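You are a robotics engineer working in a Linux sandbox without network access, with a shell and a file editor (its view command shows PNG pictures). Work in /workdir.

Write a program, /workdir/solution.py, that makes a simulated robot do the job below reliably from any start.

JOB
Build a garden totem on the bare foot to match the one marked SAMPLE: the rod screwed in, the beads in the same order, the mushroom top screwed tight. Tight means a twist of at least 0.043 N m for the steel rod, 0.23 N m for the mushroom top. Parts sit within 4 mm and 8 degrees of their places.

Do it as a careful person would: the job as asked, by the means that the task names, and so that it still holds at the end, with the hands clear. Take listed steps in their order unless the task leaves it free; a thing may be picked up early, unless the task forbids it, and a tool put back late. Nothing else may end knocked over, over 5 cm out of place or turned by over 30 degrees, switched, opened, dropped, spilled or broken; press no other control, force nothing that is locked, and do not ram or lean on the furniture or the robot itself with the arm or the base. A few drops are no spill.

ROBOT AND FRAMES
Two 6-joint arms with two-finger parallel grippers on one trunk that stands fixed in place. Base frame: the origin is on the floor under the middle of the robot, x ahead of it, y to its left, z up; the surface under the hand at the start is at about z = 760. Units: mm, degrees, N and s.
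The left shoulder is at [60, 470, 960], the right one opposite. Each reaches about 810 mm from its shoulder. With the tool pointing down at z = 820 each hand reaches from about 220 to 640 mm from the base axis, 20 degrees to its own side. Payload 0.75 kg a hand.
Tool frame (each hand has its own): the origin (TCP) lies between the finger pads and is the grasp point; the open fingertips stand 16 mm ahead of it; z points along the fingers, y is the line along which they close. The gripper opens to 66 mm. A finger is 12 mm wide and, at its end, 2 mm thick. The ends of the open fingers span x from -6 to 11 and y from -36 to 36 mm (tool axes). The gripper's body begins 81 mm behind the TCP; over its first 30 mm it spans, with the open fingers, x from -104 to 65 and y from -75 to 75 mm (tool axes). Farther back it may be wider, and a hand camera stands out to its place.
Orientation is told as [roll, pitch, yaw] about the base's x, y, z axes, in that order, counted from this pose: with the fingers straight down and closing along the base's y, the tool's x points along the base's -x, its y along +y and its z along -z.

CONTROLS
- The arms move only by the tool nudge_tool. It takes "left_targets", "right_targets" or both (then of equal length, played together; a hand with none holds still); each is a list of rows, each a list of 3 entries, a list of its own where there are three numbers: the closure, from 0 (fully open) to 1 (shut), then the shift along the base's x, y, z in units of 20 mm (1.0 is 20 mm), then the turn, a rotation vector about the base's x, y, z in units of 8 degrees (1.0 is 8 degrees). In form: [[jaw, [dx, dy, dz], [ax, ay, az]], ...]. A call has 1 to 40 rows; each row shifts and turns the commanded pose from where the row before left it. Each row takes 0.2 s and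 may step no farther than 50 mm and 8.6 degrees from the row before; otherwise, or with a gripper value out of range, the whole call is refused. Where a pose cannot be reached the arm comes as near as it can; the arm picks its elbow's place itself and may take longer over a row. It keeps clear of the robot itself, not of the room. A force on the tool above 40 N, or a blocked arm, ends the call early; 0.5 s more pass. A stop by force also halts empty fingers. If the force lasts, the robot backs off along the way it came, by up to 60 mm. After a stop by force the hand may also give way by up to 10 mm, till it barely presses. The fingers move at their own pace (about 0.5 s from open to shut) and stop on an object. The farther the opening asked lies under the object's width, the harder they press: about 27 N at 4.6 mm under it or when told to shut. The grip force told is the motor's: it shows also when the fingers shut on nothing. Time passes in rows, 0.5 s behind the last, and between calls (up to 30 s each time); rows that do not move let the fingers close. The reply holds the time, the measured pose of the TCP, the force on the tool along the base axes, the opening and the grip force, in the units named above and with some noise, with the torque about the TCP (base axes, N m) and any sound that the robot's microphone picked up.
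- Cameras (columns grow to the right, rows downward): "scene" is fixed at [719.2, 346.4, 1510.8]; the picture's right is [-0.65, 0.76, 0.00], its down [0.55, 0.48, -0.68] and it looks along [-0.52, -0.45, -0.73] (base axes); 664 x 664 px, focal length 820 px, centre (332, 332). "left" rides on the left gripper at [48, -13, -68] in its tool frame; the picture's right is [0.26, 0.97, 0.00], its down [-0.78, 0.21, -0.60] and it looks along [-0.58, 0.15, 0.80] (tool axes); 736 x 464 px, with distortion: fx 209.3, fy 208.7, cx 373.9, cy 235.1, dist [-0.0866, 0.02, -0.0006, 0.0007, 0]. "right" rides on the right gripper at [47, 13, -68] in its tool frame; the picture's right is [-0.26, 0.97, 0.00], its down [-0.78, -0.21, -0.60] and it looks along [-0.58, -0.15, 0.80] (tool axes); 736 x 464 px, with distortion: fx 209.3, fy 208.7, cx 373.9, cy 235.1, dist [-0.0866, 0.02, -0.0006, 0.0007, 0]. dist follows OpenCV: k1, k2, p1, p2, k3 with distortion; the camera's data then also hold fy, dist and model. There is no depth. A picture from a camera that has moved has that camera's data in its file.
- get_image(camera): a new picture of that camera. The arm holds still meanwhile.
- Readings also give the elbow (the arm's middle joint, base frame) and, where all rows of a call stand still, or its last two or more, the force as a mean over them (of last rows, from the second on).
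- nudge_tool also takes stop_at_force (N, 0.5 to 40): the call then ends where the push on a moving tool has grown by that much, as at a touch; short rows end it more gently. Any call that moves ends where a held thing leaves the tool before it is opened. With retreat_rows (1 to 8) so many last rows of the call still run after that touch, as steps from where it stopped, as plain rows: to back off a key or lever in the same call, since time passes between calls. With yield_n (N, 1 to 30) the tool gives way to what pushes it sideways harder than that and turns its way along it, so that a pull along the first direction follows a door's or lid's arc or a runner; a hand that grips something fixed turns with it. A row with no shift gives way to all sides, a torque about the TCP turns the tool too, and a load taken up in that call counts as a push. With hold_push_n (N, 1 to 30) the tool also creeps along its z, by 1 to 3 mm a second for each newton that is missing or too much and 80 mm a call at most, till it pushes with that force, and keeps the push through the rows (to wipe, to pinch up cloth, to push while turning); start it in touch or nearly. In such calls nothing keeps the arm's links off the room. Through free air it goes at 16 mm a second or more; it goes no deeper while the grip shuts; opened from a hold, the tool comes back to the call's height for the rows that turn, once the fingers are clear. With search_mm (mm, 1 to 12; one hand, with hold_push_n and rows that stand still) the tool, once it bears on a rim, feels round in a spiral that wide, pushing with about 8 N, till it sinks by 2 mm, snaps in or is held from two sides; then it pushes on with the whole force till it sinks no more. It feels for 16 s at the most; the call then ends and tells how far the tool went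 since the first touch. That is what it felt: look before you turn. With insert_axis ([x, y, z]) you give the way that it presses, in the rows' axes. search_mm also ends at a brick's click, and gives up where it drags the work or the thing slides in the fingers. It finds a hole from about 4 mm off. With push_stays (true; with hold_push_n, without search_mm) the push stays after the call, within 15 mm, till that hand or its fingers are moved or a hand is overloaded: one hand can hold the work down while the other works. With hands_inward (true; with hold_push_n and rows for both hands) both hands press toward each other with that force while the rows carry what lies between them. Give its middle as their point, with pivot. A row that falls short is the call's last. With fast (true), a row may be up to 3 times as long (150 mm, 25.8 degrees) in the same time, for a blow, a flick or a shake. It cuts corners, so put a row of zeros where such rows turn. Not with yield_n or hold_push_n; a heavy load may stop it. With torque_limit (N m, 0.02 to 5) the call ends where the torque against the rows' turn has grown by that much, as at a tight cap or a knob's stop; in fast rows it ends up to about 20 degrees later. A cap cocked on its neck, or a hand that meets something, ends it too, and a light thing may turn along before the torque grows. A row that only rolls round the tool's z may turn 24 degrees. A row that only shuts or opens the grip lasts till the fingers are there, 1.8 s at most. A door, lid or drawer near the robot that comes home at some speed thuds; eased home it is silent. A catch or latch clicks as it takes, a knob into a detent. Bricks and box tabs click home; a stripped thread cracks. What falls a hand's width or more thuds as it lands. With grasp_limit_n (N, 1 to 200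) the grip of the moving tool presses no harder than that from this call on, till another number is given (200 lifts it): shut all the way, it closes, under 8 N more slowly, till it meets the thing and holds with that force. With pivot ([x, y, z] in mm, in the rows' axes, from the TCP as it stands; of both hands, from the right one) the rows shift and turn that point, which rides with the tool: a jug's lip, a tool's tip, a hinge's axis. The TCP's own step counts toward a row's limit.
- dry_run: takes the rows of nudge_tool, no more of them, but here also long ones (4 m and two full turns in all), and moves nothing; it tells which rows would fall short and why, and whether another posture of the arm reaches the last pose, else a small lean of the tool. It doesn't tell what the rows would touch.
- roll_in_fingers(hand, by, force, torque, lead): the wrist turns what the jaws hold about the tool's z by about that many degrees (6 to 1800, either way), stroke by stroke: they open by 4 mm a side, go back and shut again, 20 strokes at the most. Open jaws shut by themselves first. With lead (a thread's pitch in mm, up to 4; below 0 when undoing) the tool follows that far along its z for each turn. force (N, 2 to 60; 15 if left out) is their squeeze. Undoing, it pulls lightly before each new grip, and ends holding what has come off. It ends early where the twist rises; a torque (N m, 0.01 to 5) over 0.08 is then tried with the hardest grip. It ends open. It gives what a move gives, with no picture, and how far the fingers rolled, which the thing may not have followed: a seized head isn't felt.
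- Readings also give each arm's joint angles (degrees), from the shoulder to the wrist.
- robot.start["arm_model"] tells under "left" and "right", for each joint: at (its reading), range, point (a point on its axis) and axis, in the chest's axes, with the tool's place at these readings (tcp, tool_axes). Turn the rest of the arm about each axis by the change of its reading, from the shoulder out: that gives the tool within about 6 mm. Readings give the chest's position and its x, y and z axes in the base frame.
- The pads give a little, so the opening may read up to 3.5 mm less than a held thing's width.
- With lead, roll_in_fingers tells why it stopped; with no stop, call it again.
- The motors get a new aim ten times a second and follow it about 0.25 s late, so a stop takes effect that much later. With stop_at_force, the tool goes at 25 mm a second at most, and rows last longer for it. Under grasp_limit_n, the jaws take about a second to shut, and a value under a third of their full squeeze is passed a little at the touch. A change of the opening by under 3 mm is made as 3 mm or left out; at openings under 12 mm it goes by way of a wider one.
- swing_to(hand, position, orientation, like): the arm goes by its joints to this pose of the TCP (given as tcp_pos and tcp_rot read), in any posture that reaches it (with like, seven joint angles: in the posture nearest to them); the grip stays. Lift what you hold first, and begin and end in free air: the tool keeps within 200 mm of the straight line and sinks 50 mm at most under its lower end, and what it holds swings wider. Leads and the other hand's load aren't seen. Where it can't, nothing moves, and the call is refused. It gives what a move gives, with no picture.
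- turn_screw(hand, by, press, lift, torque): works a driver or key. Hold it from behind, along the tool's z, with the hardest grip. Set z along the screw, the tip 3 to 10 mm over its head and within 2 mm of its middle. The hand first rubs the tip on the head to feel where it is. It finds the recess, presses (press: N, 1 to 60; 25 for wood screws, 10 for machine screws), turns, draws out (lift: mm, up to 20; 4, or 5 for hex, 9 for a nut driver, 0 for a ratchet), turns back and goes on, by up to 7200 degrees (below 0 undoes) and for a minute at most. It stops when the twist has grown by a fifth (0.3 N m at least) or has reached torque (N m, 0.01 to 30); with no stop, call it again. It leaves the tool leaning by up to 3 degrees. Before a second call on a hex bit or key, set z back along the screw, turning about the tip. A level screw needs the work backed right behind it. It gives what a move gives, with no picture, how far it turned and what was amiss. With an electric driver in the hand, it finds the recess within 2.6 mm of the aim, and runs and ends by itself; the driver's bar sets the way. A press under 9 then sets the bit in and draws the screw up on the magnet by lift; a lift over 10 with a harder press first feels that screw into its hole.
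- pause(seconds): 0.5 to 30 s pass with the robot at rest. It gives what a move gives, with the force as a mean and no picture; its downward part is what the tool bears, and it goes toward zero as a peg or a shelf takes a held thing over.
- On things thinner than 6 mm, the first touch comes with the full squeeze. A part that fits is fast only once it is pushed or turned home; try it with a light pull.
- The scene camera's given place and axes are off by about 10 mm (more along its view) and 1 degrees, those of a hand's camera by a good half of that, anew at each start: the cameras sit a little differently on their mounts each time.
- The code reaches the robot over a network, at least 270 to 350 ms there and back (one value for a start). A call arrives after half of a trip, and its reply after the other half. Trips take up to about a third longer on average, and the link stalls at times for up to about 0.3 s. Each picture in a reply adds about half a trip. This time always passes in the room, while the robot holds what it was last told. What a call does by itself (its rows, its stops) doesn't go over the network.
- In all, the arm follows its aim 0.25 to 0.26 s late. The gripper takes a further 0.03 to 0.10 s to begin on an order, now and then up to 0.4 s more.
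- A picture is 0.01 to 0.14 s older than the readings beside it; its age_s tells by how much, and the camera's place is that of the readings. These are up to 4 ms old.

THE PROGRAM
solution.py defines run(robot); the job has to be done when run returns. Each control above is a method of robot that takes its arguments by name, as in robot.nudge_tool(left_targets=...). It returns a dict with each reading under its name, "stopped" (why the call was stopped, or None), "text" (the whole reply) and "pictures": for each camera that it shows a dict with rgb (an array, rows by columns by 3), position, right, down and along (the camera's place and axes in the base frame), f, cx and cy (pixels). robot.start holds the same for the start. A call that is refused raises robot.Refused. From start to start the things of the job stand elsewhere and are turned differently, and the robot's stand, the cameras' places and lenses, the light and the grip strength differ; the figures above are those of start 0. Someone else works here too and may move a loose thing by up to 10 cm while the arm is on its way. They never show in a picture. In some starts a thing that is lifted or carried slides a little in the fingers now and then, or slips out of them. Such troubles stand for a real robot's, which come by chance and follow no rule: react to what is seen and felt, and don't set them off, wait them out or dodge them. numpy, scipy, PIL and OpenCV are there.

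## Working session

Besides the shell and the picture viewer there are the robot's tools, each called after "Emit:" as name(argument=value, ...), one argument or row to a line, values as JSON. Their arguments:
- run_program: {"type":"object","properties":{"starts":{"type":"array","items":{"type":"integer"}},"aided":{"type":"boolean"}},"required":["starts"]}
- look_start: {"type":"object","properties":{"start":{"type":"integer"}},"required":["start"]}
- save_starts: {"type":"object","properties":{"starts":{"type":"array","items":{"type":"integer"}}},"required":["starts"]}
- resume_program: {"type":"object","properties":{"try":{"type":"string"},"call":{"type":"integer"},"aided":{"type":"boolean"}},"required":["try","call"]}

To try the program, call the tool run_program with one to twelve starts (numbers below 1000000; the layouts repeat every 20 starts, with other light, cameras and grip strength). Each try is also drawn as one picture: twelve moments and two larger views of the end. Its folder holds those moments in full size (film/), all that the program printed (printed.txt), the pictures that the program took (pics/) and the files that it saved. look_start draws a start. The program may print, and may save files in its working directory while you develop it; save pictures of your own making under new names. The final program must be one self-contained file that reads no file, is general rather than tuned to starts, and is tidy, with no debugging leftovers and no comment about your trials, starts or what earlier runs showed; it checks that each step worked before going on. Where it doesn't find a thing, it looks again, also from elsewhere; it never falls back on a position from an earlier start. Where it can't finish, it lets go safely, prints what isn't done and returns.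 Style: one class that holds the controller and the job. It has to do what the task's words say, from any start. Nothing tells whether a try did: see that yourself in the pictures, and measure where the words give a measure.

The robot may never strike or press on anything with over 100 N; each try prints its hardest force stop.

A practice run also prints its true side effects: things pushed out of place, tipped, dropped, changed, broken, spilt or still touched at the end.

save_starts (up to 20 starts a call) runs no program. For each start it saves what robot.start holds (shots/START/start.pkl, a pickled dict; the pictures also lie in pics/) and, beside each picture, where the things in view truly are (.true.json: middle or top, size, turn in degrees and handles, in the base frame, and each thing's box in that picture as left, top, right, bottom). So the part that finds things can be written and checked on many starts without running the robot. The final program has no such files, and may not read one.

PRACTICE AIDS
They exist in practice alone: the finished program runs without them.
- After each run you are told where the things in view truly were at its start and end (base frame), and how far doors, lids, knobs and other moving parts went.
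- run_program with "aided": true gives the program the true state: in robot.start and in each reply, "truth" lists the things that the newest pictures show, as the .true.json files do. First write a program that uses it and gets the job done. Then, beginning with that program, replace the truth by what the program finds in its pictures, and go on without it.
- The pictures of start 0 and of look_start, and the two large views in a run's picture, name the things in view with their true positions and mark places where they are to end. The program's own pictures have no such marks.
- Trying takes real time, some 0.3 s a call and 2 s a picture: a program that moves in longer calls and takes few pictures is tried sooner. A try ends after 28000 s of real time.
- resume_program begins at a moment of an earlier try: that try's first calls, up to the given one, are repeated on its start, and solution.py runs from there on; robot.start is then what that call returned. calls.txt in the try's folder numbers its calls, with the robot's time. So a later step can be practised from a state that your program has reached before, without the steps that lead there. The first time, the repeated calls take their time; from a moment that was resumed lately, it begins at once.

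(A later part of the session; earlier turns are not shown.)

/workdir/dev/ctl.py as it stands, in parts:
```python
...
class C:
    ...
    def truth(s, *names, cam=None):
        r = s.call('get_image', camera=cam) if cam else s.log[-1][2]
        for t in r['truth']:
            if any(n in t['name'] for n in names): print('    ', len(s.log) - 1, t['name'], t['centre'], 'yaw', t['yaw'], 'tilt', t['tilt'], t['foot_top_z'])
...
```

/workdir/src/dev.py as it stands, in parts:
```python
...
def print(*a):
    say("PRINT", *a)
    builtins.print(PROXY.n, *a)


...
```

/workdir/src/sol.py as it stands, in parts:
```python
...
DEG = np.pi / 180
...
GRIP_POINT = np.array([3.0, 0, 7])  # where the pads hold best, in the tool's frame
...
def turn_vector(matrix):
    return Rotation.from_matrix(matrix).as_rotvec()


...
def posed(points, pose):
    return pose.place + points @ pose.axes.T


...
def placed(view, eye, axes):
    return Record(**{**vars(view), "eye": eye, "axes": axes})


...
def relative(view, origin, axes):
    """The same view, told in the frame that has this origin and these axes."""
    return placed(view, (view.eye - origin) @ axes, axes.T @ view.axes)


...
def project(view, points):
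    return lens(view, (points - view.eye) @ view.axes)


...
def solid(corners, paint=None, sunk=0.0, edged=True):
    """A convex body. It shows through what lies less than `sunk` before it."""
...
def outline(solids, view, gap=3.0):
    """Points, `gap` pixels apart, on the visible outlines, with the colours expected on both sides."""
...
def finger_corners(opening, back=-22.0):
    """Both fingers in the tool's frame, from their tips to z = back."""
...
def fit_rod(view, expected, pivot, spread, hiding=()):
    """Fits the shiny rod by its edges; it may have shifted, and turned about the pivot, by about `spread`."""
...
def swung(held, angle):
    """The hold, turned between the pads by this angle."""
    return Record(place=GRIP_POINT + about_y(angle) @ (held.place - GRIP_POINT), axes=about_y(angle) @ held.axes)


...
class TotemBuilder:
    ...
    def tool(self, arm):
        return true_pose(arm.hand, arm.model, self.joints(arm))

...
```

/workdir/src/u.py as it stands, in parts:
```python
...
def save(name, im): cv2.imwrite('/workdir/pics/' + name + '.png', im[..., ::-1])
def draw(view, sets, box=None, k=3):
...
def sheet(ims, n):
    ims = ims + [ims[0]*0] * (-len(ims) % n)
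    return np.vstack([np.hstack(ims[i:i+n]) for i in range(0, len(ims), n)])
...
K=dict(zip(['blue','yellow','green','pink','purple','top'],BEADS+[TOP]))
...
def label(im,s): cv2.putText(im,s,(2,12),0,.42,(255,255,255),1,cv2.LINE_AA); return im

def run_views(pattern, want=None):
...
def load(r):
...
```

View /workdir/pics/a.png

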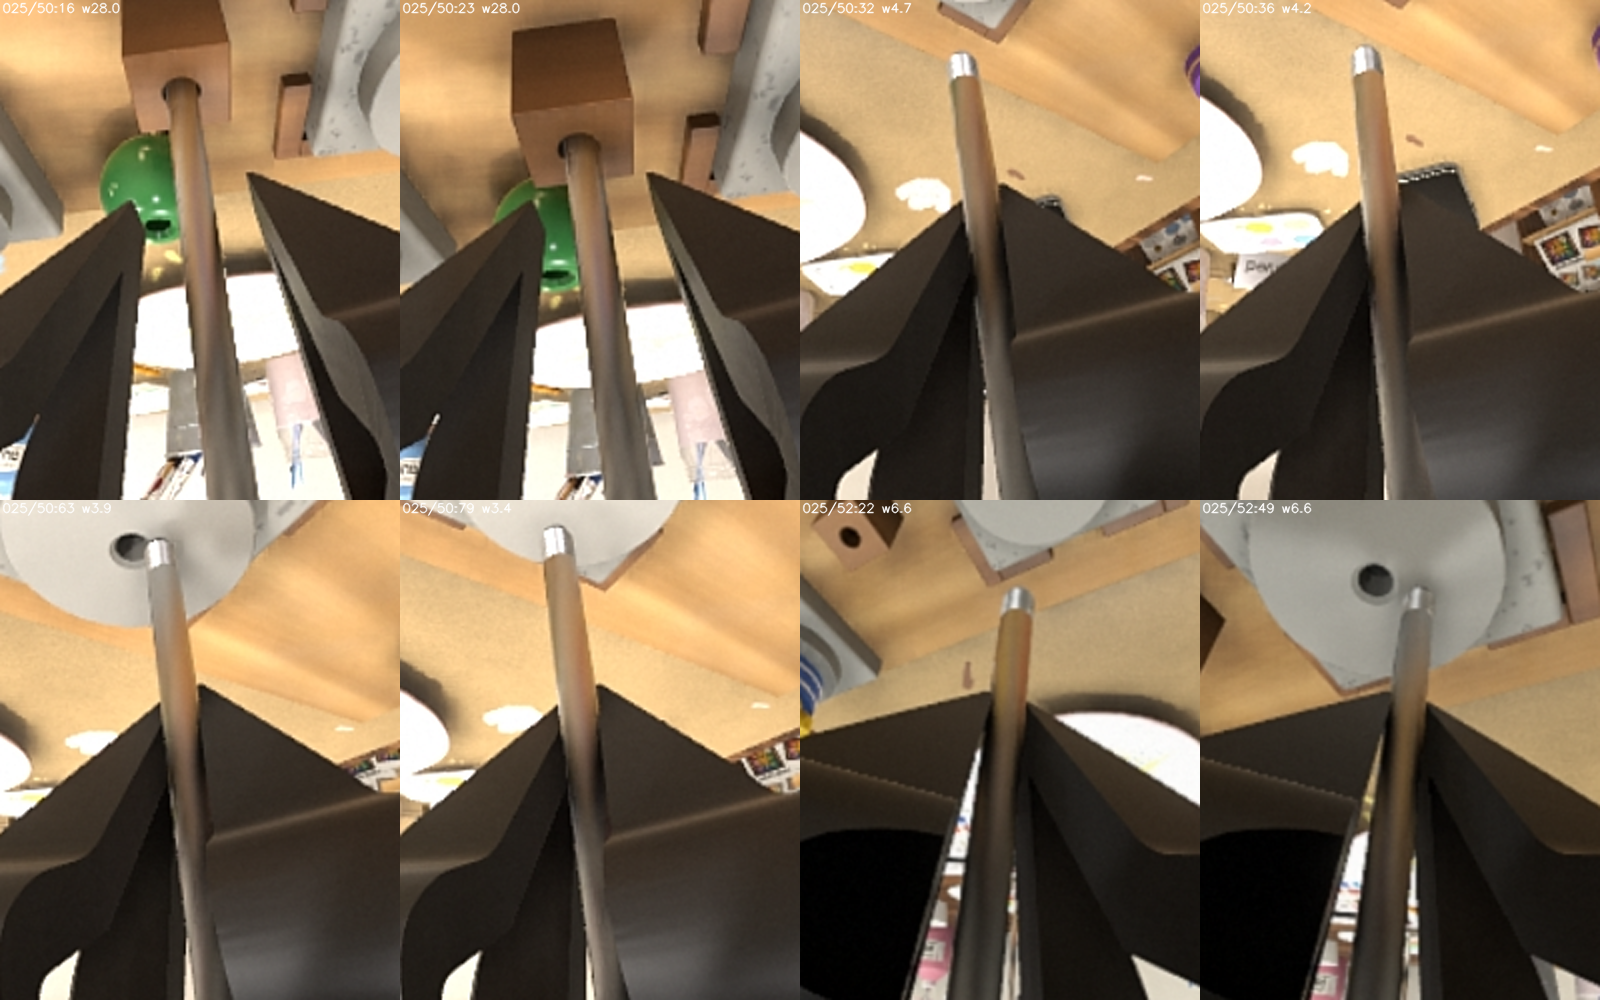

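```bash
cd /workdir/runs; for d in 025_start* ; do echo == $d; awk '/STEP add steel rod/,/pick_up steel rod/' $d/log.txt | grep -v "sight view" | sed 's/dq.*//' | cut -c1-200 | tail -5; grep "sight view steel" $d/log.txt | head -3 | sed 's/.*-> //' | tr '\n' ';' | cut -c1-300; echo; done
```

```text
== 025_start17
  14    27   look left q0.56 at [ -9.5 -85.  121.9] 
  16    29   look left q0.49 at [ -9.8 -84.8  79. ] 
  18    32   look left q0.45 at [-10.3 -85.9  55.8] 
  18    32   approach steel rod -> pose([ -9.2 -85.6  56. ] z[0.26, -0.32, -0.91]) | true [-10. -85.  72.] t0 y-90
  20    37   pick_up steel rod -> left | true [-10. -86. 183.] t1 y-91
pose([ -9.2 -85.7  72.2] z[0.01, -0.01, 1.0] q0.70) | true [-10. -85.  72.] t0 y-90;pose([ -9.1 -85.8  72.4] z[0.01, -0.01, 1.0] q0.69) | true [-10. -85.  72.] t0 y-90;pose([ -8.9 -85.9  72.4] z[0.01, -0.01, 1.0] q0.70) | true [-10. -85.  72.] t0 y-90;

== 025_start19
  14    27   look right q0.44 at [-13.3 -82.6 118.9] 
  16    29   look right q0.39 at [-10.4 -83.4  79.7] 
  18    32   look right q0.35 at [-10.6 -84.1  54.6] 
  21    36   approach steel rod -> pose([ -9.7 -85.5  55.6] z[0.58, -0.21, -0.79]) | true [-10.2 -84.9  72. ] t0 y-45
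  23    41   pick_up steel rod -> right | true [-11.6 -84.9 171. ] t2 y-45
pose([ -8.5 -85.8  71.8] z[0.02, -0.01, 1.0] q0.58) | true [-10.2 -84.9  72. ] t0 y-45;pose([ -8.6 -85.9  72.2] z[0.01, -0.01, 1.0] q0.58) | true [-10.2 -84.9  72. ] t0 y-45;pose([ -7.2 -86.6  72.2] z[0.03, -0.02, 1.0] q0.57) | true [-10.2 -84.9  72. ] t0 y-45;

== 025_start40
  14    29   look right q0.46 at [ -9.6 -85.5 121. ] 
  16    31   look right q0.44 at [ -9.  -86.5  79. ] 
  19    35   look right q0.39 at [ -7.7 -85.5  55.6] 
  19    35   approach steel rod -> pose([ -8.2 -85.1  55.5] z[0.39, 0.07, -0.92]) | true [-10. -85.  72.] t0 y-90
  21    40   pick_up steel rod -> right | true [-11. -87. 178.] t1 y-90
pose([ -9.2 -84.9  71.9] z[0.01, 0.0, 1.0] q0.57) | true [-10. -85.  72.] t0 y-90;pose([ -7.9 -84.9  71.9] z[0.02, 0.0, 1.0] q0.73) | true [-10. -85.  72.] t0 y-90;pose([ -7.5 -85.   71.9] z[0.03, -0.0, 1.0] q0.74) | true [-10. -85.  72.] t0 y-90;

== 025_start41
  14    27   look left q0.58 at [-10.2 -85.5 121. ] 
  16    29   look left q0.53 at [ -8.4 -86.2  80.1] 
  18    32   look left q0.51 at [ -9.3 -85.4  56.2] 
  18    32   approach steel rod -> pose([ -8.5 -86.1  55.9] z[0.28, -0.28, -0.92]) | true [-10. -85.  72.] t0 y-90
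  20    37   pick_up steel rod -> left | true [-10. -85. 183.] t0 y-90
pose([ -9.3 -85.5  72.1] z[0.01, -0.01, 1.0] q0.68) | true [-10. -85.  72.] t0 y-90;pose([ -8.5 -86.2  72.3] z[0.02, -0.01, 1.0] q0.72) | true [-10. -85.  72.] t0 y-90;pose([ -8.1 -86.6  72.3] z[0.02, -0.02, 1.0] q0.71) | true [-10. -85.  72.] t0 y-90;

== 025_start43
  14    27   look left q0.57 at [-10.1 -85.3 120.9] 
  16    29   look left q0.52 at [ -9.9 -84.7  80.2] 
  18    32   look left q0.45 at [ -9.3 -85.2  55.7] 
  18    32   approach steel rod -> pose([ -9.3 -85.5  55.8] z[0.23, -0.33, -0.91]) | true [-10. -85.  72.] t0 y-90
  20    37   pick_up steel rod -> left | true [ -8. -85. 184.] t0 y-91
pose([ -9.4 -85.5  72.3] z[0.01, -0.01, 1.0] q0.56) | true [-10. -85.  72.] t0 y-90;pose([ -9.1 -85.9  72.2] z[0.01, -0.01, 1.0] q0.64) | true [-10. -85.  72.] t0 y-90;pose([ -9.  -85.9  72.2] z[0.01, -0.01, 1.0] q0.69) | true [-10. -85.  72.] t0 y-90;

== 025_start46
  14    32   look right q0.53 at [-10.4 -84.6 120.9] 
  16    35   look right q0.52 at [ -9.  -85.9  80.4] 
  18    38   look right q0.46 at [ -8.8 -85.   56.4] 
  18    38   approach steel rod -> pose([ -8.1 -85.7  55.8] z[0.4, -0.03, -0.92]) | true [-10. -85.  72.] t0 y-90
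  20    43   pick_up steel rod -> right | true [-11. -87. 181.] t1 y-89
pose([ -9.2 -85.1  71.8] z[0.01, -0.0, 1.0] q0.60) | true [-10. -85.  72.] t0 y-90;pose([ -7.9 -85.6  72.2] z[0.02, -0.01, 1.0] q0.69) | true [-10. -85.  72.] t0 y-90;pose([ -7.4 -85.8  72.2] z[0.03, -0.01, 1.0] q0.75) | true [-10. -85.  72.] t0 y-90;

== 025_start50
  14    30   look right q0.51 at [-10.6 -83.7 120.3] 
  16    33   look right q0.52 at [ -8.4 -84.8  80.3] 
  23    41   look right q0.46 at [ -7.6 -82.6  61.2] 
  28    48   approach steel rod -> pose([ -8.5 -84.2  55.2] z[0.39, 0.06, -0.92]) | true [ -8. -83.  72.] t2 y-90
  30    53   pick_up steel rod -> right | true [-11. -84. 174.] t4 y-91
pose([ -9.3 -85.2  71.4] z[0.01, -0.0, 1.0] q0.65) | true [-10. -85.  72.] t0 y-90;pose([ -8.6 -85.1  71.6] z[0.01, -0.0, 1.0] q0.76) | true [-10. -85.  72.] t0 y-90;pose([ -7.9 -83.8  71.6] z[0.02, 0.02, 1.0] q0.77) | true [ -9. -84.  72.] t1 y-90;

== 025_start52
  14    27   look left q0.59 at [ -9.1 -84.4 121.1] 
  16    30   look left q0.53 at [ -8.6 -84.7  81. ] 
  18    32   look left q0.46 at [ -9.1 -85.   54.6] 
  18    32   approach steel rod -> pose([ -9.3 -85.6  55.8] z[0.27, -0.32, -0.91]) | true [-10. -85.  72.] t0 y-90
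  20    38   pick_up steel rod -> left | true [ -9. -85. 181.] t0 y-91
pose([ -9.7 -85.4  71.9] z[0.0, -0.0, 1.0] q0.71) | true [-10. -85.  72.] t0 y-90;pose([ -9.3 -85.8  72.2] z[0.01, -0.01, 1.0] q0.70) | true [-10. -85.  72.] t0 y-90;pose([ -9.  -86.   72.2] z[0.01, -0.01, 1.0] q0.72) | true [-10. -85.  72.] t0 y-90;

== 025_start58
  14    31   look right q0.50 at [ -9.9 -84.3 120.5] 
  16    34   look right q0.47 at [ -9.6 -84.2  80.8] 
  18    36   look right q0.40 at [ -8.8 -85.1  55.5] 
  18    36   approach steel rod -> pose([ -8.5 -85.   55.8] z[0.4, 0.07, -0.92]) | true [-10. -85.  72.] t0 y-90
  20    42   pick_up steel rod -> right | true [ -9. -86. 181.] t1 y-91
pose([ -9.4 -84.9  71.3] z[0.01, 0.0, 1.0] q0.61) | true [-10. -85.  72.] t0 y-90;pose([ -8.8 -84.9  72.2] z[0.01, 0.0, 1.0] q0.64) | true [-10. -85.  72.] t0 y-90;pose([ -7.9 -84.9  72.2] z[0.02, 0.0, 1.0] q0.70) | true [-10. -85.  72.] t0 y-90;

== 025_start8
  14    30   look right q0.48 at [ -8.7 -84.9 122.2] 
  16    33   look right q0.48 at [-11.3 -85.1  79.5] 
  20    38   look right q0.43 at [ -9.4 -85.9  55.5] 
  21    40   approach steel rod -> pose([ -8.2 -85.3  55.3] z[0.39, 0.07, -0.92]) | true [-10. -85.  72.] t0 y-90
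  23    45   pick_up steel rod -> right | true [-11. -87. 180.] t1 y-91
pose([-10.3 -85.   71.2] z[-0.0, 0.0, 1.0] q0.53) | true [-10. -85.  72.] t0 y-90;pose([ -9.1 -85.2  71.7] z[0.01, -0.0, 1.0] q0.53) | true [-10. -85.  72.] t0 y-90;pose([ -7.6 -85.3  71.7] z[0.03, -0.0, 1.0] q0.67) | true [-10. -85.  72.] t0 y-90;
```

```bash
cd /workdir/src; cat > t26.py <<'E'
from u import *
R=run_views('02[145]*',lambda r: r.part=='steel rod' and 'steel rod' in r.truth and r.truth['steel rod']['age']==0)
seen={}
for r in R:
    k=r.dir; seen[k]=seen.get(k,0)+1
    if seen[k]>2 and not '025_start50' in k: continue
    v=load(r); tool=v.tool; view=placed(v,*r.mount); held=Record(**r.held)
    fingers=finger_corners(r.opening,-45.)
    F=[fit_rod(view, swung(held, a), GRIP_POINT, np.array([1, 0.5, 1, 0.02, 0.06, 0.02]), fingers) for a in np.arange(-32,33,8)*DEG]
    b=max(F,key=lambda f:f.quality)
    sw=lambda f: np.degrees(np.arctan2(-f.axes[0,2],-f.axes[2,2])-np.arctan2(-held.axes[0,2],-held.axes[2,2]))
    t=r.truth['steel rod']
    print(r.tag,'err',((t['p']-posed(held.place,tool))@tool.axes).round(1),'tilt',t['tilt'],'| best %.0f q%.2f | exp %.0f q%.2f |'%(sw(b),b.quality,sw(F[4]),F[4].quality),' '.join('%.2f'%f.quality for f in F))
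E
python3 t26.py
```

```text
021/0:33 err [19.   0.  29.3] tilt 0 | best 3 q0.58 | exp 3 q0.58 | 0.28 0.27 0.27 0.33 0.58 0.29 0.25 0.25 0.26
021/12:23 err [ 2.8  0.1 -1.1] tilt 2 | best -1 q0.78 | exp 2 q0.63 | 0.53 0.58 0.61 0.66 0.63 0.78 0.77 0.46 0.47
021/12:25 err [ 2.9  0.1 -0.9] tilt 2 | best -4 q0.68 | exp 2 q0.63 | 0.53 0.49 0.63 0.68 0.63 0.58 0.54 0.46 0.46
021/18:19 err [ 1.  -0.7 -1. ] tilt 1 | best -0 q0.80 | exp -1 q0.79 | 0.41 0.49 0.64 0.73 0.79 0.80 0.35 0.34 0.37
021/18:21 err [ 1.4  0.1 -1.2] tilt 1 | best -0 q0.74 | exp -0 q0.74 | 0.37 0.50 0.53 0.56 0.74 0.64 0.36 0.39 0.34
021/3:19 err [ 1.8  0.  -1.7] tilt 2 | best 0 q0.58 | exp 0 q0.58 | 0.35 0.25 0.47 0.37 0.58 0.52 0.33 0.29 0.29
021/3:21 err [ 2.7 -0.2 -1.1] tilt 1 | best 1 q0.62 | exp 1 q0.62 | 0.31 0.27 0.46 0.54 0.62 0.50 0.47 0.27 0.27
021/6:20 err [ 1.3 -0.4 -0.4] tilt 1 | best -1 q0.83 | exp -1 q0.82 | 0.28 0.51 0.61 0.69 0.82 0.83 0.37 0.37 0.48
021/6:22 err [ 1.2  0.1 -1.4] tilt 1 | best -1 q0.76 | exp -1 q0.76 | 0.49 0.51 0.59 0.75 0.76 0.59 0.59 0.32 0.41
024/10:24 err [ 2.1 -0.4 -1.6] tilt 2 | best -2 q0.83 | exp -2 q0.83 | 0.33 0.50 0.72 0.79 0.83 0.83 0.52 0.23 0.36
024/10:48 err [ 1.7  0.  -1.4] tilt 1 | best -0 q0.80 | exp -0 q0.80 | 0.39 0.36 0.55 0.66 0.80 0.80 0.53 0.31 0.22
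024/11:23 err [ 1.9 -0.3 -0.9] tilt 1 | best -1 q0.80 | exp -0 q0.79 | 0.50 0.57 0.65 0.80 0.79 0.79 0.59 0.36 0.31
024/11:48 err [ 1.2 -0.4 -0.3] tilt 1 | best -0 q0.82 | exp -0 q0.82 | 0.31 0.27 0.65 0.78 0.82 0.82 0.64 0.46 0.30
024/12:23 err [ 0.6  0.4 -0.5] tilt 1 | best -0 q0.77 | exp -1 q0.77 | 0.58 0.44 0.63 0.69 0.77 0.77 0.52 0.41 0.34
024/12:48 err [ 1.   0.  -0.8] tilt 1 | best -1 q0.73 | exp -1 q0.73 | 0.57 0.26 0.61 0.66 0.73 0.69 0.49 0.32 0.36
024/14:27 err [ 2.1  0.9 -1.7] tilt 1 | best -2 q0.67 | exp -1 q0.67 | 0.30 0.27 0.42 0.67 0.67 0.49 0.51 0.25 0.24
024/14:52 err [ 2.6  0.2 -1.8] tilt 1 | best -1 q0.68 | exp -1 q0.68 | 0.34 0.52 0.37 0.64 0.68 0.54 0.48 0.28 0.24
024/17:22 err [ 1.4 -0.2  0.1] tilt 1 | best -4 q0.67 | exp -0 q0.66 | 0.31 0.47 0.65 0.67 0.66 0.57 0.57 0.33 0.22
024/17:24 err [ 2.  -1.1  1.7] tilt 3 | best 1 q0.72 | exp 1 q0.72 | 0.38 0.46 0.48 0.71 0.72 0.60 0.52 0.35 0.26
024/18:26 err [ 1.5 -0.2 -1.8] tilt 1 | best -1 q0.75 | exp 1 q0.62 | 0.40 0.50 0.71 0.73 0.62 0.75 0.44 0.36 0.36
024/18:28 err [ 1.1 -0.3 -1.5] tilt 2 | best 1 q0.79 | exp 1 q0.79 | 0.38 0.48 0.72 0.74 0.79 0.68 0.67 0.41 0.53
024/19:24 err [ 2.7 -0.2 -1.6] tilt 2 | best -2 q0.67 | exp -2 q0.67 | 0.28 0.39 0.60 0.66 0.67 0.60 0.35 0.30 0.35
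024/19:26 err [ 1.9  1.3 -1.2] tilt 2 | best -2 q0.68 | exp 3 q0.66 | 0.41 0.34 0.66 0.68 0.66 0.59 0.58 0.33 0.35
024/6:24 err [ 1.7  0.2 -0.9] tilt 1 | best -3 q0.83 | exp 0 q0.69 | 0.50 0.52 0.60 0.83 0.69 0.67 0.36 0.35 0.23
024/6:26 err [ 1.8 -0.1  0.3] tilt 3 | best 0 q0.80 | exp 0 q0.80 | 0.32 0.50 0.61 0.80 0.80 0.69 0.69 0.38 0.54
024/8:27 err [ 2.3 -0.3 -1.5] tilt 2 | best -9 q0.58 | exp -1 q0.57 | 0.19 0.39 0.58 0.55 0.57 0.57 0.55 0.25 0.20
024/8:29 err [-1.3 -0.9  0.2] tilt 7 | best 0 q0.59 | exp 0 q0.59 | 0.16 0.43 0.47 0.58 0.59 0.42 0.43 0.50 0.20
024/9:23 err [ 1.9  0.  -0.8] tilt 1 | best 2 q0.46 | exp -1 q0.38 | 0.21 0.27 0.43 0.39 0.38 0.38 0.46 0.16 0.18
024/9:47 err [ 1.6  0.1 -0.1] tilt 1 | best 0 q0.45 | exp 0 q0.45 | 0.25 0.19 0.40 0.40 0.45 0.44 0.37 0.22 0.14
025/17:22 err [ 1.1 -0.4 -0.4] tilt 1 | best -1 q0.71 | exp -1 q0.71 | 0.38 0.44 0.67 0.70 0.71 0.61 0.44 0.39 0.25
025/17:49 err [ 1.5 -0.2 -0.2] tilt 1 | best -4 q0.71 | exp 1 q0.66 | 0.32 0.47 0.70 0.71 0.66 0.59 0.53 0.36 0.22
025/19:25 err [ 1.8 -0.4 -1.8] tilt 2 | best -3 q0.64 | exp -2 q0.64 | 0.33 0.40 0.46 0.64 0.64 0.52 0.30 0.33 0.37
025/19:52 err [ 1.8 -0.3 -1.8] tilt 2 | best -2 q0.65 | exp -2 q0.65 | 0.35 0.32 0.55 0.65 0.65 0.41 0.35 0.31 0.33
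025/40:23 err [ 1.8 -1.2 -2.2] tilt 2 | best -2 q0.75 | exp -2 q0.75 | 0.50 0.56 0.67 0.73 0.75 0.74 0.52 0.46 0.23
025/40:50 err [ 1.9 -1.  -2. ] tilt 2 | best -1 q0.78 | exp -1 q0.77 | 0.50 0.52 0.59 0.77 0.77 0.78 0.56 0.23 0.27
025/41:22 err [ 2.   0.1 -0.3] tilt 1 | best -5 q0.67 | exp 1 q0.59 | 0.27 0.33 0.67 0.64 0.59 0.60 0.35 0.38 0.27
025/41:49 err [ 2.9  0.1 -0.4] tilt 2 | best -4 q0.68 | exp 1 q0.59 | 0.49 0.50 0.67 0.68 0.59 0.61 0.44 0.36 0.30
025/43:22 err [ 2.  -0.2 -0.4] tilt 1 | best -0 q0.67 | exp -0 q0.67 | 0.47 0.31 0.55 0.66 0.67 0.66 0.58 0.15 0.16
025/43:49 err [ 1.  -0.7 -0.2] tilt 0 | best 1 q0.58 | exp 1 q0.58 | 0.17 0.24 0.57 0.54 0.58 0.51 0.45 0.19 0.20
025/46:22 err [ 2.6 -0.2 -1.6] tilt 2 | best -2 q0.80 | exp -2 q0.80 | 0.52 0.57 0.75 0.78 0.80 0.80 0.53 0.28 0.48
025/46:49 err [ 2.1 -0.8 -0.5] tilt 2 | best -1 q0.74 | exp -1 q0.74 | 0.30 0.33 0.55 0.63 0.74 0.74 0.54 0.29 0.28
025/50:32 err [ 0.7 -2.7 -0.8] tilt 2 | best -21 q0.27 | exp -0 q0.26 | 0.18 0.25 0.27 0.19 0.26 0.25 0.22 0.19 0.18
025/50:34 err [-7.1 -3.1 -0.5] tilt 23 | best 27 q0.30 | exp 1 q0.25 | 0.17 0.25 0.20 0.25 0.25 0.26 0.26 0.28 0.30
025/50:36 err [ 2.7 -2.1 -2.2] tilt 4 | best 4 q0.37 | exp 4 q0.37 | 0.21 0.21 0.19 0.21 0.37 0.36 0.23 0.21 0.18
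025/50:63 err [ 2.3 -2.  -1.6] tilt 4 | best -20 q0.28 | exp 6 q0.21 | 0.18 0.28 0.26 0.24 0.21 0.24 0.23 0.23 0.23
025/50:66 err [ 2.6 -1.4 -2. ] tilt 5 | best 5 q0.30 | exp 5 q0.30 | 0.18 0.19 0.24 0.24 0.30 0.29 0.27 0.19 0.25
025/50:77 err [ 2.3 -1.7 -1.3] tilt 3 | best 21 q0.29 | exp 7 q0.18 | 0.27 0.28 0.25 0.18 0.18 0.19 0.24 0.29 0.24
025/50:79 err [ 2.4 -1.8 -1.3] tilt 3 | best 18 q0.26 | exp -8 q0.17 | 0.24 0.21 0.23 0.19 0.17 0.19 0.26 0.22 0.25
025/52:22 err [ 1.4  0.3 -0.1] tilt 1 | best -4 q0.69 | exp 1 q0.58 | 0.28 0.29 0.67 0.69 0.58 0.62 0.58 0.33 0.28
025/52:49 err [ 2.3  0.1 -0.3] tilt 1 | best -3 q0.68 | exp 1 q0.64 | 0.31 0.49 0.67 0.68 0.64 0.59 0.53 0.33 0.24
025/58:22 err [ 2.5 -0.2 -1. ] tilt 1 | best -5 q0.78 | exp 1 q0.67 | 0.53 0.51 0.75 0.78 0.67 0.64 0.49 0.28 0.37
025/58:49 err [ 1.7  0.1 -0.4] tilt 0 | best 2 q0.79 | exp 2 q0.79 | 0.48 0.44 0.50 0.70 0.79 0.79 0.55 0.35 0.27
025/8:25 err [ 2.1 -0.5 -2.5] tilt 2 | best -9 q0.56 | exp -0 q0.49 | 0.17 0.37 0.56 0.43 0.49 0.40 0.52 0.19 0.20
025/8:52 err [ 2.3 -0.2 -1.7] tilt 2 | best -1 q0.56 | exp -1 q0.56 | 0.22 0.20 0.54 0.56 0.56 0.32 0.49 0.34 0.21
```

```bash
cd /workdir/runs; awk '$1>=178 && $1<=228' 025_start58/log.txt | sed 's/ dq .* cpu/ cpu/' | cut -c1-210; echo; awk '$1>=240 && $1<=305' 025_start50/log.txt | grep -v "  look" | cut -c1-210
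```

```text
 179   356   look right q0.37 at [-62.5 103.6  47.1] cpu 0.2 | ye [-0.3 -0.3 -0.5] t0/0 q0.57
 181   358   look right q0.38 at [-61.5 104.6  20.4] cpu 0.4 | ye [-0.6 -0.2 -0.5] t0/0 q0.46
 181   358   approach yellow bead -> pose([-60.8 104.6  20.9] z[0.21, 0.37, -0.91]) | true [-60. 105.   8.] t0 y179
 183   363   pick_up yellow bead -> right | true [-60. 105.  49.] t0 y179
 185   367   look right q0.50 at [  1.8   1.4 205.7] cpu 0.3 | gr [-0.7  0.3  0.1] t0/0 q0.55; pi [ 0.2 -1.  -0.5] t0/0 q0.48
 185   367      held yellow bead est [  0.7   0.2 192.3] t0 true [  3.   2. 193.] t0 y167 foot [ 0.  0. 15.] t0 y-91 w 53.3
 187   369   look right q0.48 at [  1.    1.3 190.2] cpu 0.3 | gr [-0.6  0.2  0.1] t0/0 q0.56; pi [ 0.1 -1.2 -0.5] t0/0 q0.48
 187   369      held yellow bead est [ -0.    0.1 176.7] t0 true [  2.   2. 177.] t0 y167 foot [ 0.  0. 15.] t0 y-91 w 53.3
 195   380      sink 0.9/2 2.0/3 1.3/3 1.2/4 3.2/8 4.4/9 6.0/10 7.9/10
 196   380   look right q0.49 at [  1.8   2.7 181.4] cpu 0.3 | gr [-0.6  0.3  0.2] t0/0 q0.56; pi [-0.1 -1.4 -0.6] t0/0 q0.51
 196   380      held yellow bead est [  0.8   1.6 167.9] t0 true [  3.   3. 169.] t6 y167 foot [ 1.  1. 15.] t0 y-91 w 53.3
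 196   380   touch got 3.6 end [  0.9   1.7 160.4] true [  3.   3. 169.] t6 y167 foot [ 1.  1. 15.] t0 y-91
 198   383   look right q0.52 at [  1.7   2.2 201.5] cpu 0.3 | gr [-0.4  0.3 -0. ] t0/0 q0.50; pi [ 0.1 -1.5 -0.5] t0/0 q0.50
 198   383      held yellow bead est [  0.5   0.9 188. ] t0 true [  3.   2. 189.] t7 y166 foot [ 1.  1. 15.] t0 y-91 w 53.3
 198   383      hold changed pose([ 7.2 -0.  11.5] z[-0.42, 0.0, -0.91]) -> pose([ 5.7 -0.  11.6] z[-0.53, -0.0, -0.85] q0.49) est [  1.5   2.  188.5]
 198   383 PRINT Trouble: the yellow bead doesn't go in
 199   386   recover -> None 
 201   388   look right q0.54 at [ -0.7  -0.7 204.6] cpu 0.2 | pi [ 0.  -1.7 -0.5] t0/0 q0.54
 201   388      held yellow bead est [  0.1   0.2 191.7] t0 true [  1.   1. 192.] t1 y167 foot [ 1.  1. 15.] t0 y-91 w 53.3
 203   391   look right q0.55 at [ -0.5  -0.3 189.6] cpu 0.2 | pi [-0.1 -1.6 -0.5] t0/0 q0.53
 203   391      held yellow bead est [  0.3   0.6 176.7] t0 true [  2.   1. 177.] t0 y167 foot [ 1.  1. 15.] t0 y-91 w 53.3
 212   403      sink -0.2/2 0.4/3 0.8/3 1.1/2 1.2/3 1.2/2 -0.1/2 2.2/1
 213   403   look right q0.49 at [ -0.5  -0.3 174.7] cpu 0.2 | 
 213   403      held yellow bead est [  0.4   0.7 161.8] t0 true [  2.   1. 162.] t0 y167 foot [ 1.  1. 15.] t0 y-91 w 53.3
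 213   403   touch got 9.7 end [  0.4   0.7 154.3] true [  2.   1. 162.] t0 y167 foot [ 1.  1. 15.] t0 y-91
 216   412   let_go right 199.00 -> None 
 217   412   look right q0.52 at [ -3.7  -0.5 199.2] cpu 0.4 | pi [-0.  -1.2 -0.5] t0/0 q0.52; mu [0.4 0.1 1.5] t128/131 q0.67
 217   412   sight view yellow bead pose([-0.   0.2 67.5] z[0.0, 0.0, 1.0]) [0.7 0.7 4. ] -> pose([-0.3 -0.  67.6] z[-0.01, 0.0, 1.0] q0.50) | true [ 1.  1. 68.] t0 y167
 217   412 == STEP add green bead
 217   412   grasp green bead right pose pose([ 48.6 -90.7  18. ] z[-0.0, 0.0, 1.0] q0.50) true [ 49. -91.  18.] t0 y85 q [ 41.5  46.5  69.3 -10.1  64.6  91.7] lean 9 lack 0.0 ease 0.6
 220   420   look right q0.41 at [ 51.5 -91.1  93.4] cpu 0.2 | gr [ 0.1 -0.2 -0.5] t0/0 q0.56
 222   422   look right q0.41 at [ 51.9 -92.8  49.7] cpu 0.2 | gr [ 0.5 -0.5 -0.6] t0/0 q0.50
 224   425   look right q0.35 at [ 51.7 -92.8  25.1] cpu 0.2 | gr [ 0.1 -0.5  0.4] t0/0 q0.38
 228   431   approach green bead -> pose([ 50.3 -92.7  25.8] z[0.12, -0.12, -0.98]) | true [ 49. -91.  18.] t0 y85

 247   448   approach green bead -> pose([  45.1 -100.4   26.1] z[0.37, -0.21, -0.91]) | true [  45. -100.   18.] t0 y-137
 249   452   pick_up green bead -> right | true [  43. -101.   59.] t1 y-138
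 251   457      held green bead est [ -0.6  -0.4 201. ] t0 true [  0.  -8. 202.] t1 y-59 foot [ 0.  0. 15.] t0 y-91 w 37.1
 251   457      hold changed pose([ 2.8 -0.   6.2] z[-0.42, -0.0, -0.91]) -> pose([ 4.2 -2.1  4.5] z[-0.41, -0.0, -0.91] q0.38) est [ -0.4  -3.3 201.9]
 253   460      held green bead est [ -0.4   0.3 199.9] t0 true [  0.  -5. 200.] t2 y-59 foot [ 0.  0. 15.] t0 y-91 w 37.1
 255   462      held green bead est [ -0.3  -0.8 185.9] t0 true [  0.  -5. 186.] t2 y-59 foot [ 0.  0. 15.] t0 y-91 w 37.1
 266   476      sink 0.8/2 0.2/3 2.1/5 2.4/4 3.9/5 1.8/2 1.5/3 0.9/3
 267   476      held green bead est [ -0.9   1.1 170.9] t0 true [  0.  -4. 171.] t2 y-59 foot [ 0.  0. 16.] t1 y-91 w 36.9
 267   476   touch got 11.1 end [ -0.9   1.2 152.9] true [  0.  -4. 171.] t2 y-59 foot [ 0.  0. 16.] t1 y-91
 270   483   let_go right 199.00 -> None 
 271   483   sight view green bead pose([-0.1  1.  93. ] z[0.0, 0.0, 1.0]) [0.7 0.7 4. ] -> pose([-1.   1.8 93.9] z[-0.05, -0.04, 1.0] q0.56) | true [-1.  0. 93.] t0 y-58
 271   483 == STEP add pink bead
 271   483   grasp pink bead right pose pose([-156.3  183.1    4.2] z[-0.29, 0.05, 0.96] q0.67) true [-158.  184.    3.] t16 y166 q [ 72.2  56.6  55.5  -3.4  45.3 -37.6] lean 25 lack 7.2 ease 0.9
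 274   490   approach pink bead -> None | true [-158.  184.    3.] t16 y166
 274   490   grasp pink bead left pose pose([-158.2  186.     2. ] z[-0.29, 0.05, 0.95] q0.65) true [-158.  184.    3.] t16 y166 q [-59.4  30.8 101.8   0.9  57.1 147.1] lean 25 lack 7.7 ease 0.7
 286   518   approach pink bead -> pose([-159.7  183.7   15.9] z[-0.08, 0.22, -0.97]) | true [-158.  184.    3.] t16 y166
 288   522   pick_up pink bead -> left | true [-160.  180.   42.] t16 y166
 290   529      held pink bead est [  0.9   0.3 190.7] t0 true [  1.  -1. 188.] t2 y-40 foot [ 0.  0. 15.] t0 y-91 w 47.8
 290   529      hold changed pose([ 3.9  0.  13.3] z[-0.43, -0.0, -0.91]) -> pose([ 4.   0.2 16.8] z[-0.5, -0.0, -0.86] q0.42) est [  1.9  -0.7 187.5]
 292   531      held pink bead est [ -0.4   2.6 185.2] t0 true [ -2.   2. 185.] t2 y-40 foot [ 0.  0. 15.] t0 y-91 w 47.8
 294   534      held pink bead est [  0.4   1.4 176.7] t0 true [ -1.   1. 177.] t2 y-40 foot [ 0.  0. 15.] t0 y-91 w 47.8
 303   545      sink 2.2/-2 2.4/2 -0.8/3 1.0/-2 4.2/2 0.6/0 1.5/0 3.8/0
 304   545      held pink bead est [  0.2  -0.2 163.3] t0 true [ -1.  -1. 164.] t3 y-40 foot [ 0.  0. 15.] t0 y-91 w 47.8
 304   545   touch got 8.2 end [  0.2  -0.3 155.8] true [ -1.  -1. 164.] t3 y-40 foot [ 0.  0. 15.] t0 y-91
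```

```bash
cd /workdir/src; awk '$1>=239 && $1<=256' ../runs/025_start50/log.txt | cut -c1-230; grep -h "held green" ../runs/02[45]*/log.txt | sed 's/.* w //' | sort | uniq -c | tr '\n' ';'; cat > t25.py <<'E'
from u import *
import sys
R=run_views('025_start50',lambda r: 240<=r.n<=267)
ims=[]
for r in R:
    v=load(r); c=project(v,posed(GRIP_POINT,v.tool)).astype(int)
    t=r.truth['green bead']; g=K['green']
    sets=[outline(g.solids,relative(v,t['p'],np.eye(3)),4).pixels, outline([solid(f) for f in finger_corners(r.opening)],placed(v,*r.mount),4).pixels]
    ims.append(label(draw(v,sets,(c[0]-130,c[1]-100,c[0]+130,c[1]+100),2),r.tag+' w%.1f'%r.opening))
save('a',sheet(ims[:9],3))
E
python3 t25.py
```

```text
 239   429   look left q0.53 at [ -0.6   1.5 193.8] dq [ 0.1  0.3 -0.3 -0.1  1.   1.4] foot [0.2 0.4] cpu 0.3 | gr [ 0.2 -0.9 -0.1] t0/0 q0.49
 239   429   sight view yellow bead pose([ 0.2  0.4 67.5] z[0.0, 0.0, 1.0]) [0.7 0.7 4. ] -> pose([-0.4  0.4 68.7] z[0.0, 0.01, 1.0] q0.48) | true [-1.  0. 68.] t0 y-9
 239   429 == STEP add green bead
 239   429   grasp green bead right pose pose([  45.2 -100.9   17.9] z[-0.0, 0.0, 1.0] q0.49) true [  45. -100.   18.] t0 y-137 q [ 48.8  43.   82.1 -34.   52.9 100.5] lean 24 lack 0.0 ease 0.4
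 243   443   look right q0.46 at [ 38.6 -90.2  90.8] dq [-0.7 -1.5  1.5  2.8  0.7 -4. ] foot [-0.2  0.1] cpu 0.3 | gr [ 0.3 -0.6 -0.1] t0/0 q0.47
 245   446   look right q0.41 at [  44.3 -101.2   48.5] dq [-0.7 -1.3  1.3  2.9  0.7 -3.9] foot [-0.2  0.1] cpu 0.2 | gr [ 0.7 -0.5 -0. ] t0/0 q0.48
 247   448   look right q0.34 at [  44.9 -100.4   25.7] dq [-0.8 -1.3  1.4  2.8  0.6 -3.9] foot [-0.1  0.1] cpu 0.2 | gr [ 0.4 -0.5  0.5] t0/0 q0.34
 247   448   approach green bead -> pose([  45.1 -100.4   26.1] z[0.37, -0.21, -0.91]) | true [  45. -100.   18.] t0 y-137
 249   452   pick_up green bead -> right | true [  43. -101.   59.] t1 y-138
 251   457   look right q0.40 at [ -0.7  -0.5 207.8] dq [-0.8 -1.4  1.2  2.6  0.9 -3.6] foot [-0.3 -0. ] cpu 0.2 | pu [ 0.8  1.5 -0. ] t0/0 q0.76
 251   457      held green bead est [ -0.6  -0.4 201. ] t0 true [  0.  -8. 202.] t1 y-59 foot [ 0.  0. 15.] t0 y-91 w 37.1
 251   457      hold changed pose([ 2.8 -0.   6.2] z[-0.42, -0.0, -0.91]) -> pose([ 4.2 -2.1  4.5] z[-0.41, -0.0, -0.91] q0.38) est [ -0.4  -3.3 201.9]
 253   460   look right q0.42 at [ -0.7   3.1 205.7] dq [-0.8 -1.4  1.2  2.5  1.1 -3.5] foot [-0.4  0.2] cpu 0.2 | pu [ 0.7  1.  -0. ] t0/0 q0.77
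 253   460      held green bead est [ -0.4   0.3 199.9] t0 true [  0.  -5. 200.] t2 y-59 foot [ 0.  0. 15.] t0 y-91 w 37.1
 255   462   look right q0.42 at [ -0.6   2.1 191.7] dq [-0.8 -1.5  1.2  2.4  1.2 -3.4] foot [-0.4  0.1] cpu 0.2 | pu [ 1.   0.6 -0.1] t0/0 q0.74
 255   462      held green bead est [ -0.3  -0.8 185.9] t0 true [  0.  -5. 186.] t2 y-59 foot [ 0.  0. 15.] t0 y-91 w 37.1
      1 36.9;      3 37.1;      3 39.0;      3 39.3;      3 39.4;      3 39.5;      9 39.6;      3 39.7;      3 39.8;      5 39.9;      8 40.0;      3 40.5;      3 40.6;      9 40.7;
```

View /workdir/pics/a.png

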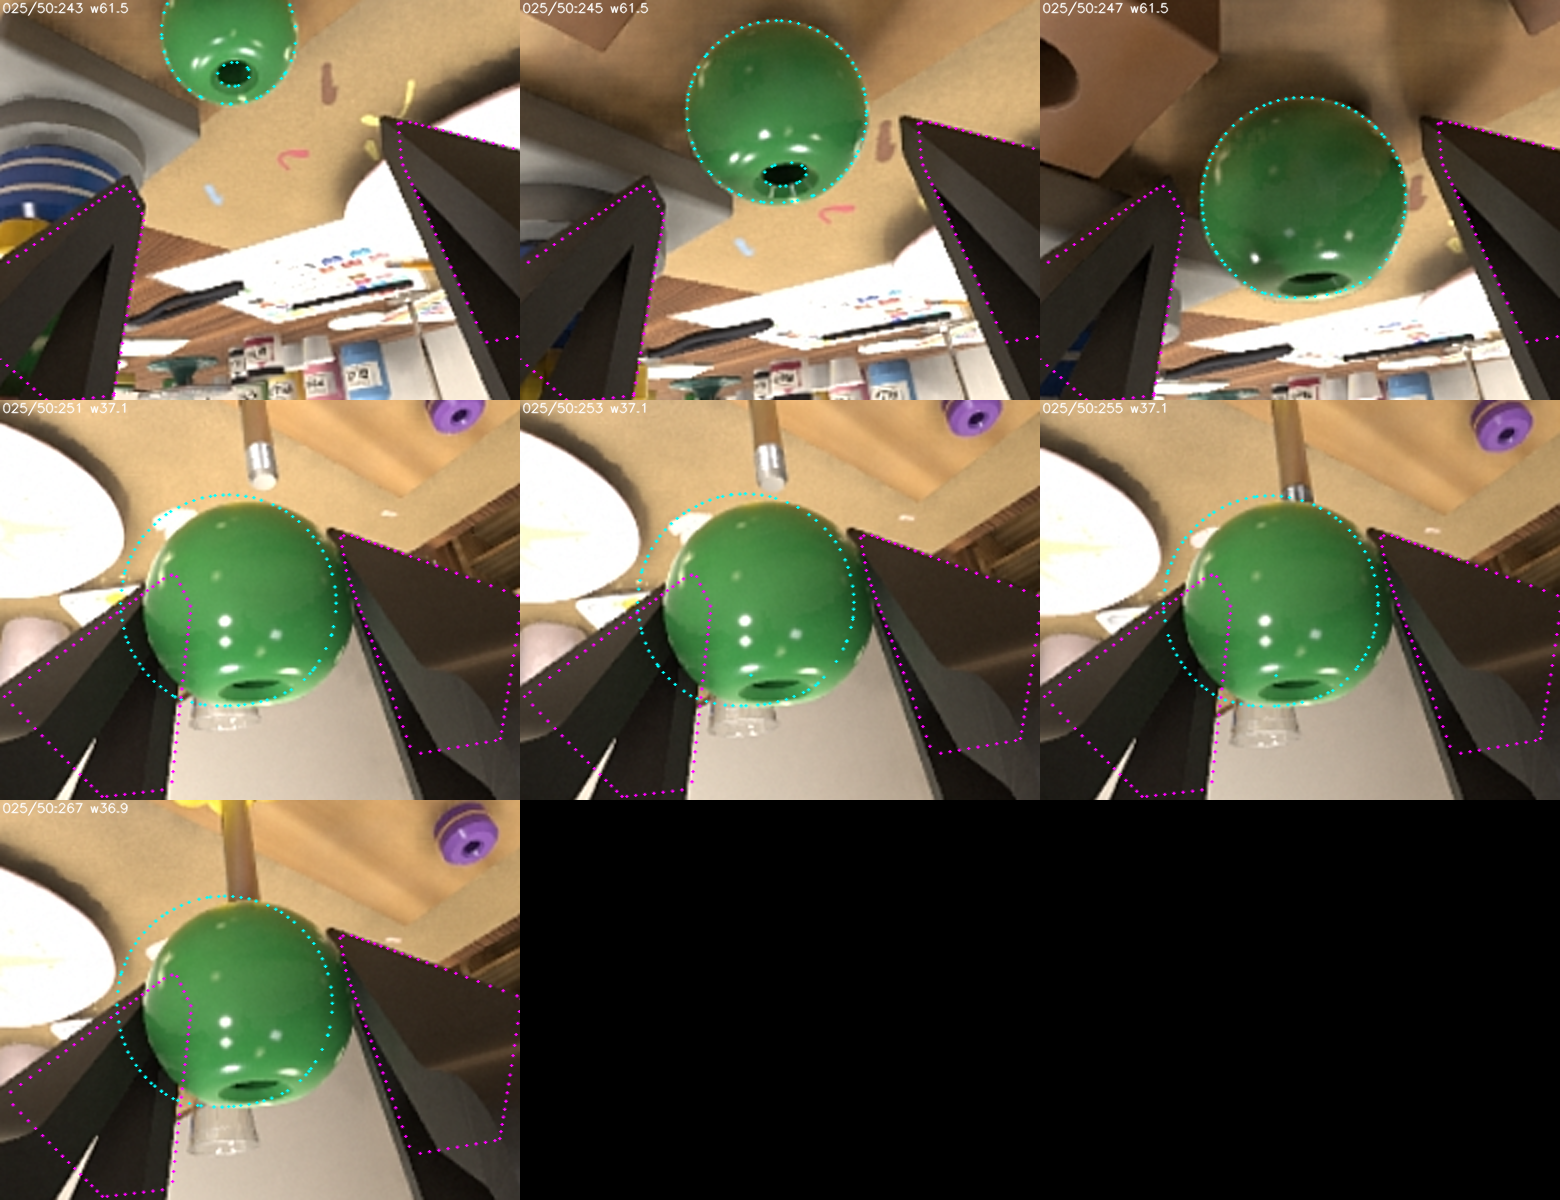

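```bash
cd /workdir/src; ls ../runs/025_start50/ ../runs/025_start50/pics | head -30; cat > t27.py <<'E'
from u import *
import sys
ims=[]
for run in ('025_start50','025_start58'):
  R=run_views(run,lambda r: r.hand=='right')
  print(run,R[0].mount[0],turn_vector(R[0].mount[1]))
  pick=[R[0],R[1]]+[r for r in R if r.opening<30 and not r.part][:1]
  for r in pick:
    v=load(r); c=project(v,posed(GRIP_POINT,v.tool)).astype(int)
    sets=[outline([solid(f) for f in finger_corners(r.opening)],placed(v,*r.mount),4).pixels]
    ims.append(label(draw(v,sets,(c[0]-170,c[1]-80,c[0]+170,c[1]+160),2)[::1],r.tag+' w%.1f'%r.opening))
save('a',cv2.resize(sheet(ims,3),None,fx=.85,fy=.85))
E
python3 t27.py
```

```text
../runs/025_start50/:
calls.txt
film
film.png
log.txt
pics
printed.txt
solution.py
views.pkl

../runs/025_start50/pics:
000_left.json
000_left.png
000_right.json
000_right.png
000_scene.json
000_scene.png
006_left.json
006_left.png
007_right.json
007_right.png
011_right.json
011_right.png
016_right.json
016_right.png
018_right.json
018_right.png
021_right.json
021_right.png
029_right.json
025_start50 [ 53.64  13.79 -62.19] [-0.45 -0.58  1.76]
025_start58 [ 50.31   9.74 -63.82] [-0.45 -0.58  1.77]
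```

View /workdir/pics/a.png

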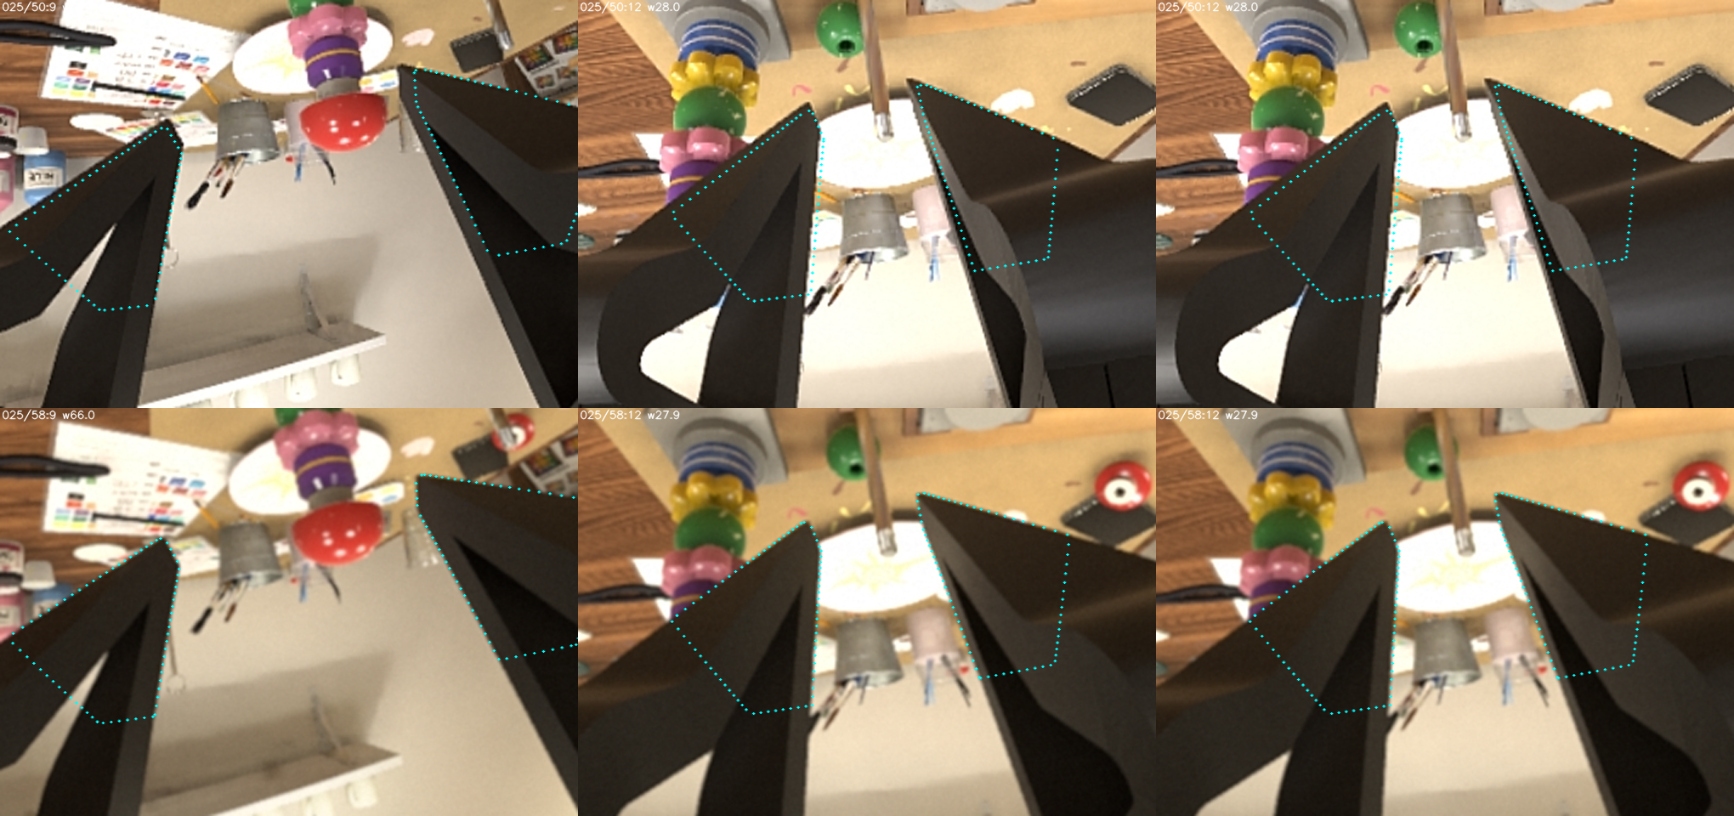

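```bash
cd /workdir/src; cat ../runs/025_start50/pics/000_right.json | head -c 900; echo; cat > t27.py <<'E'
from u import *
import sys
ims=[]
for run in ('025_start50','025_start58'):
  for hand in ('left','right'):
    r=run_views(run,lambda r: r.hand==hand)[0]
    v=load(r); v.rgb=cv2.imread(r.dir+'/pics/000_%s.png'%hand)[...,::-1].astype(np.float32); c=project(v,posed(GRIP_POINT,v.tool)).astype(int)
    sets=[outline([solid(f) for f in finger_corners(66)],placed(v,*r.mount),4).pixels]
    ims.append(label(draw(v,sets,(c[0]-190,c[1]-80,c[0]+190,c[1]+160),2)[::1],run+hand))
save('a',sheet(ims,2))
E
python3 t27.py
```

```text
{"position": [251.7, -176.2, 1168.4], "right": [0.2539, 0.9672, -0.0123], "down": [0.7804, -0.1973, 0.5934], "along": [0.5715, -0.1602, -0.8048], "f": 209.3, "cx": 373.9, "cy": 235.1, "fy": 208.7, "dist": [-0.0866, 0.02, -0.0006, 0.0007, 0], "model": "radial", "age_s": 0.048}
```

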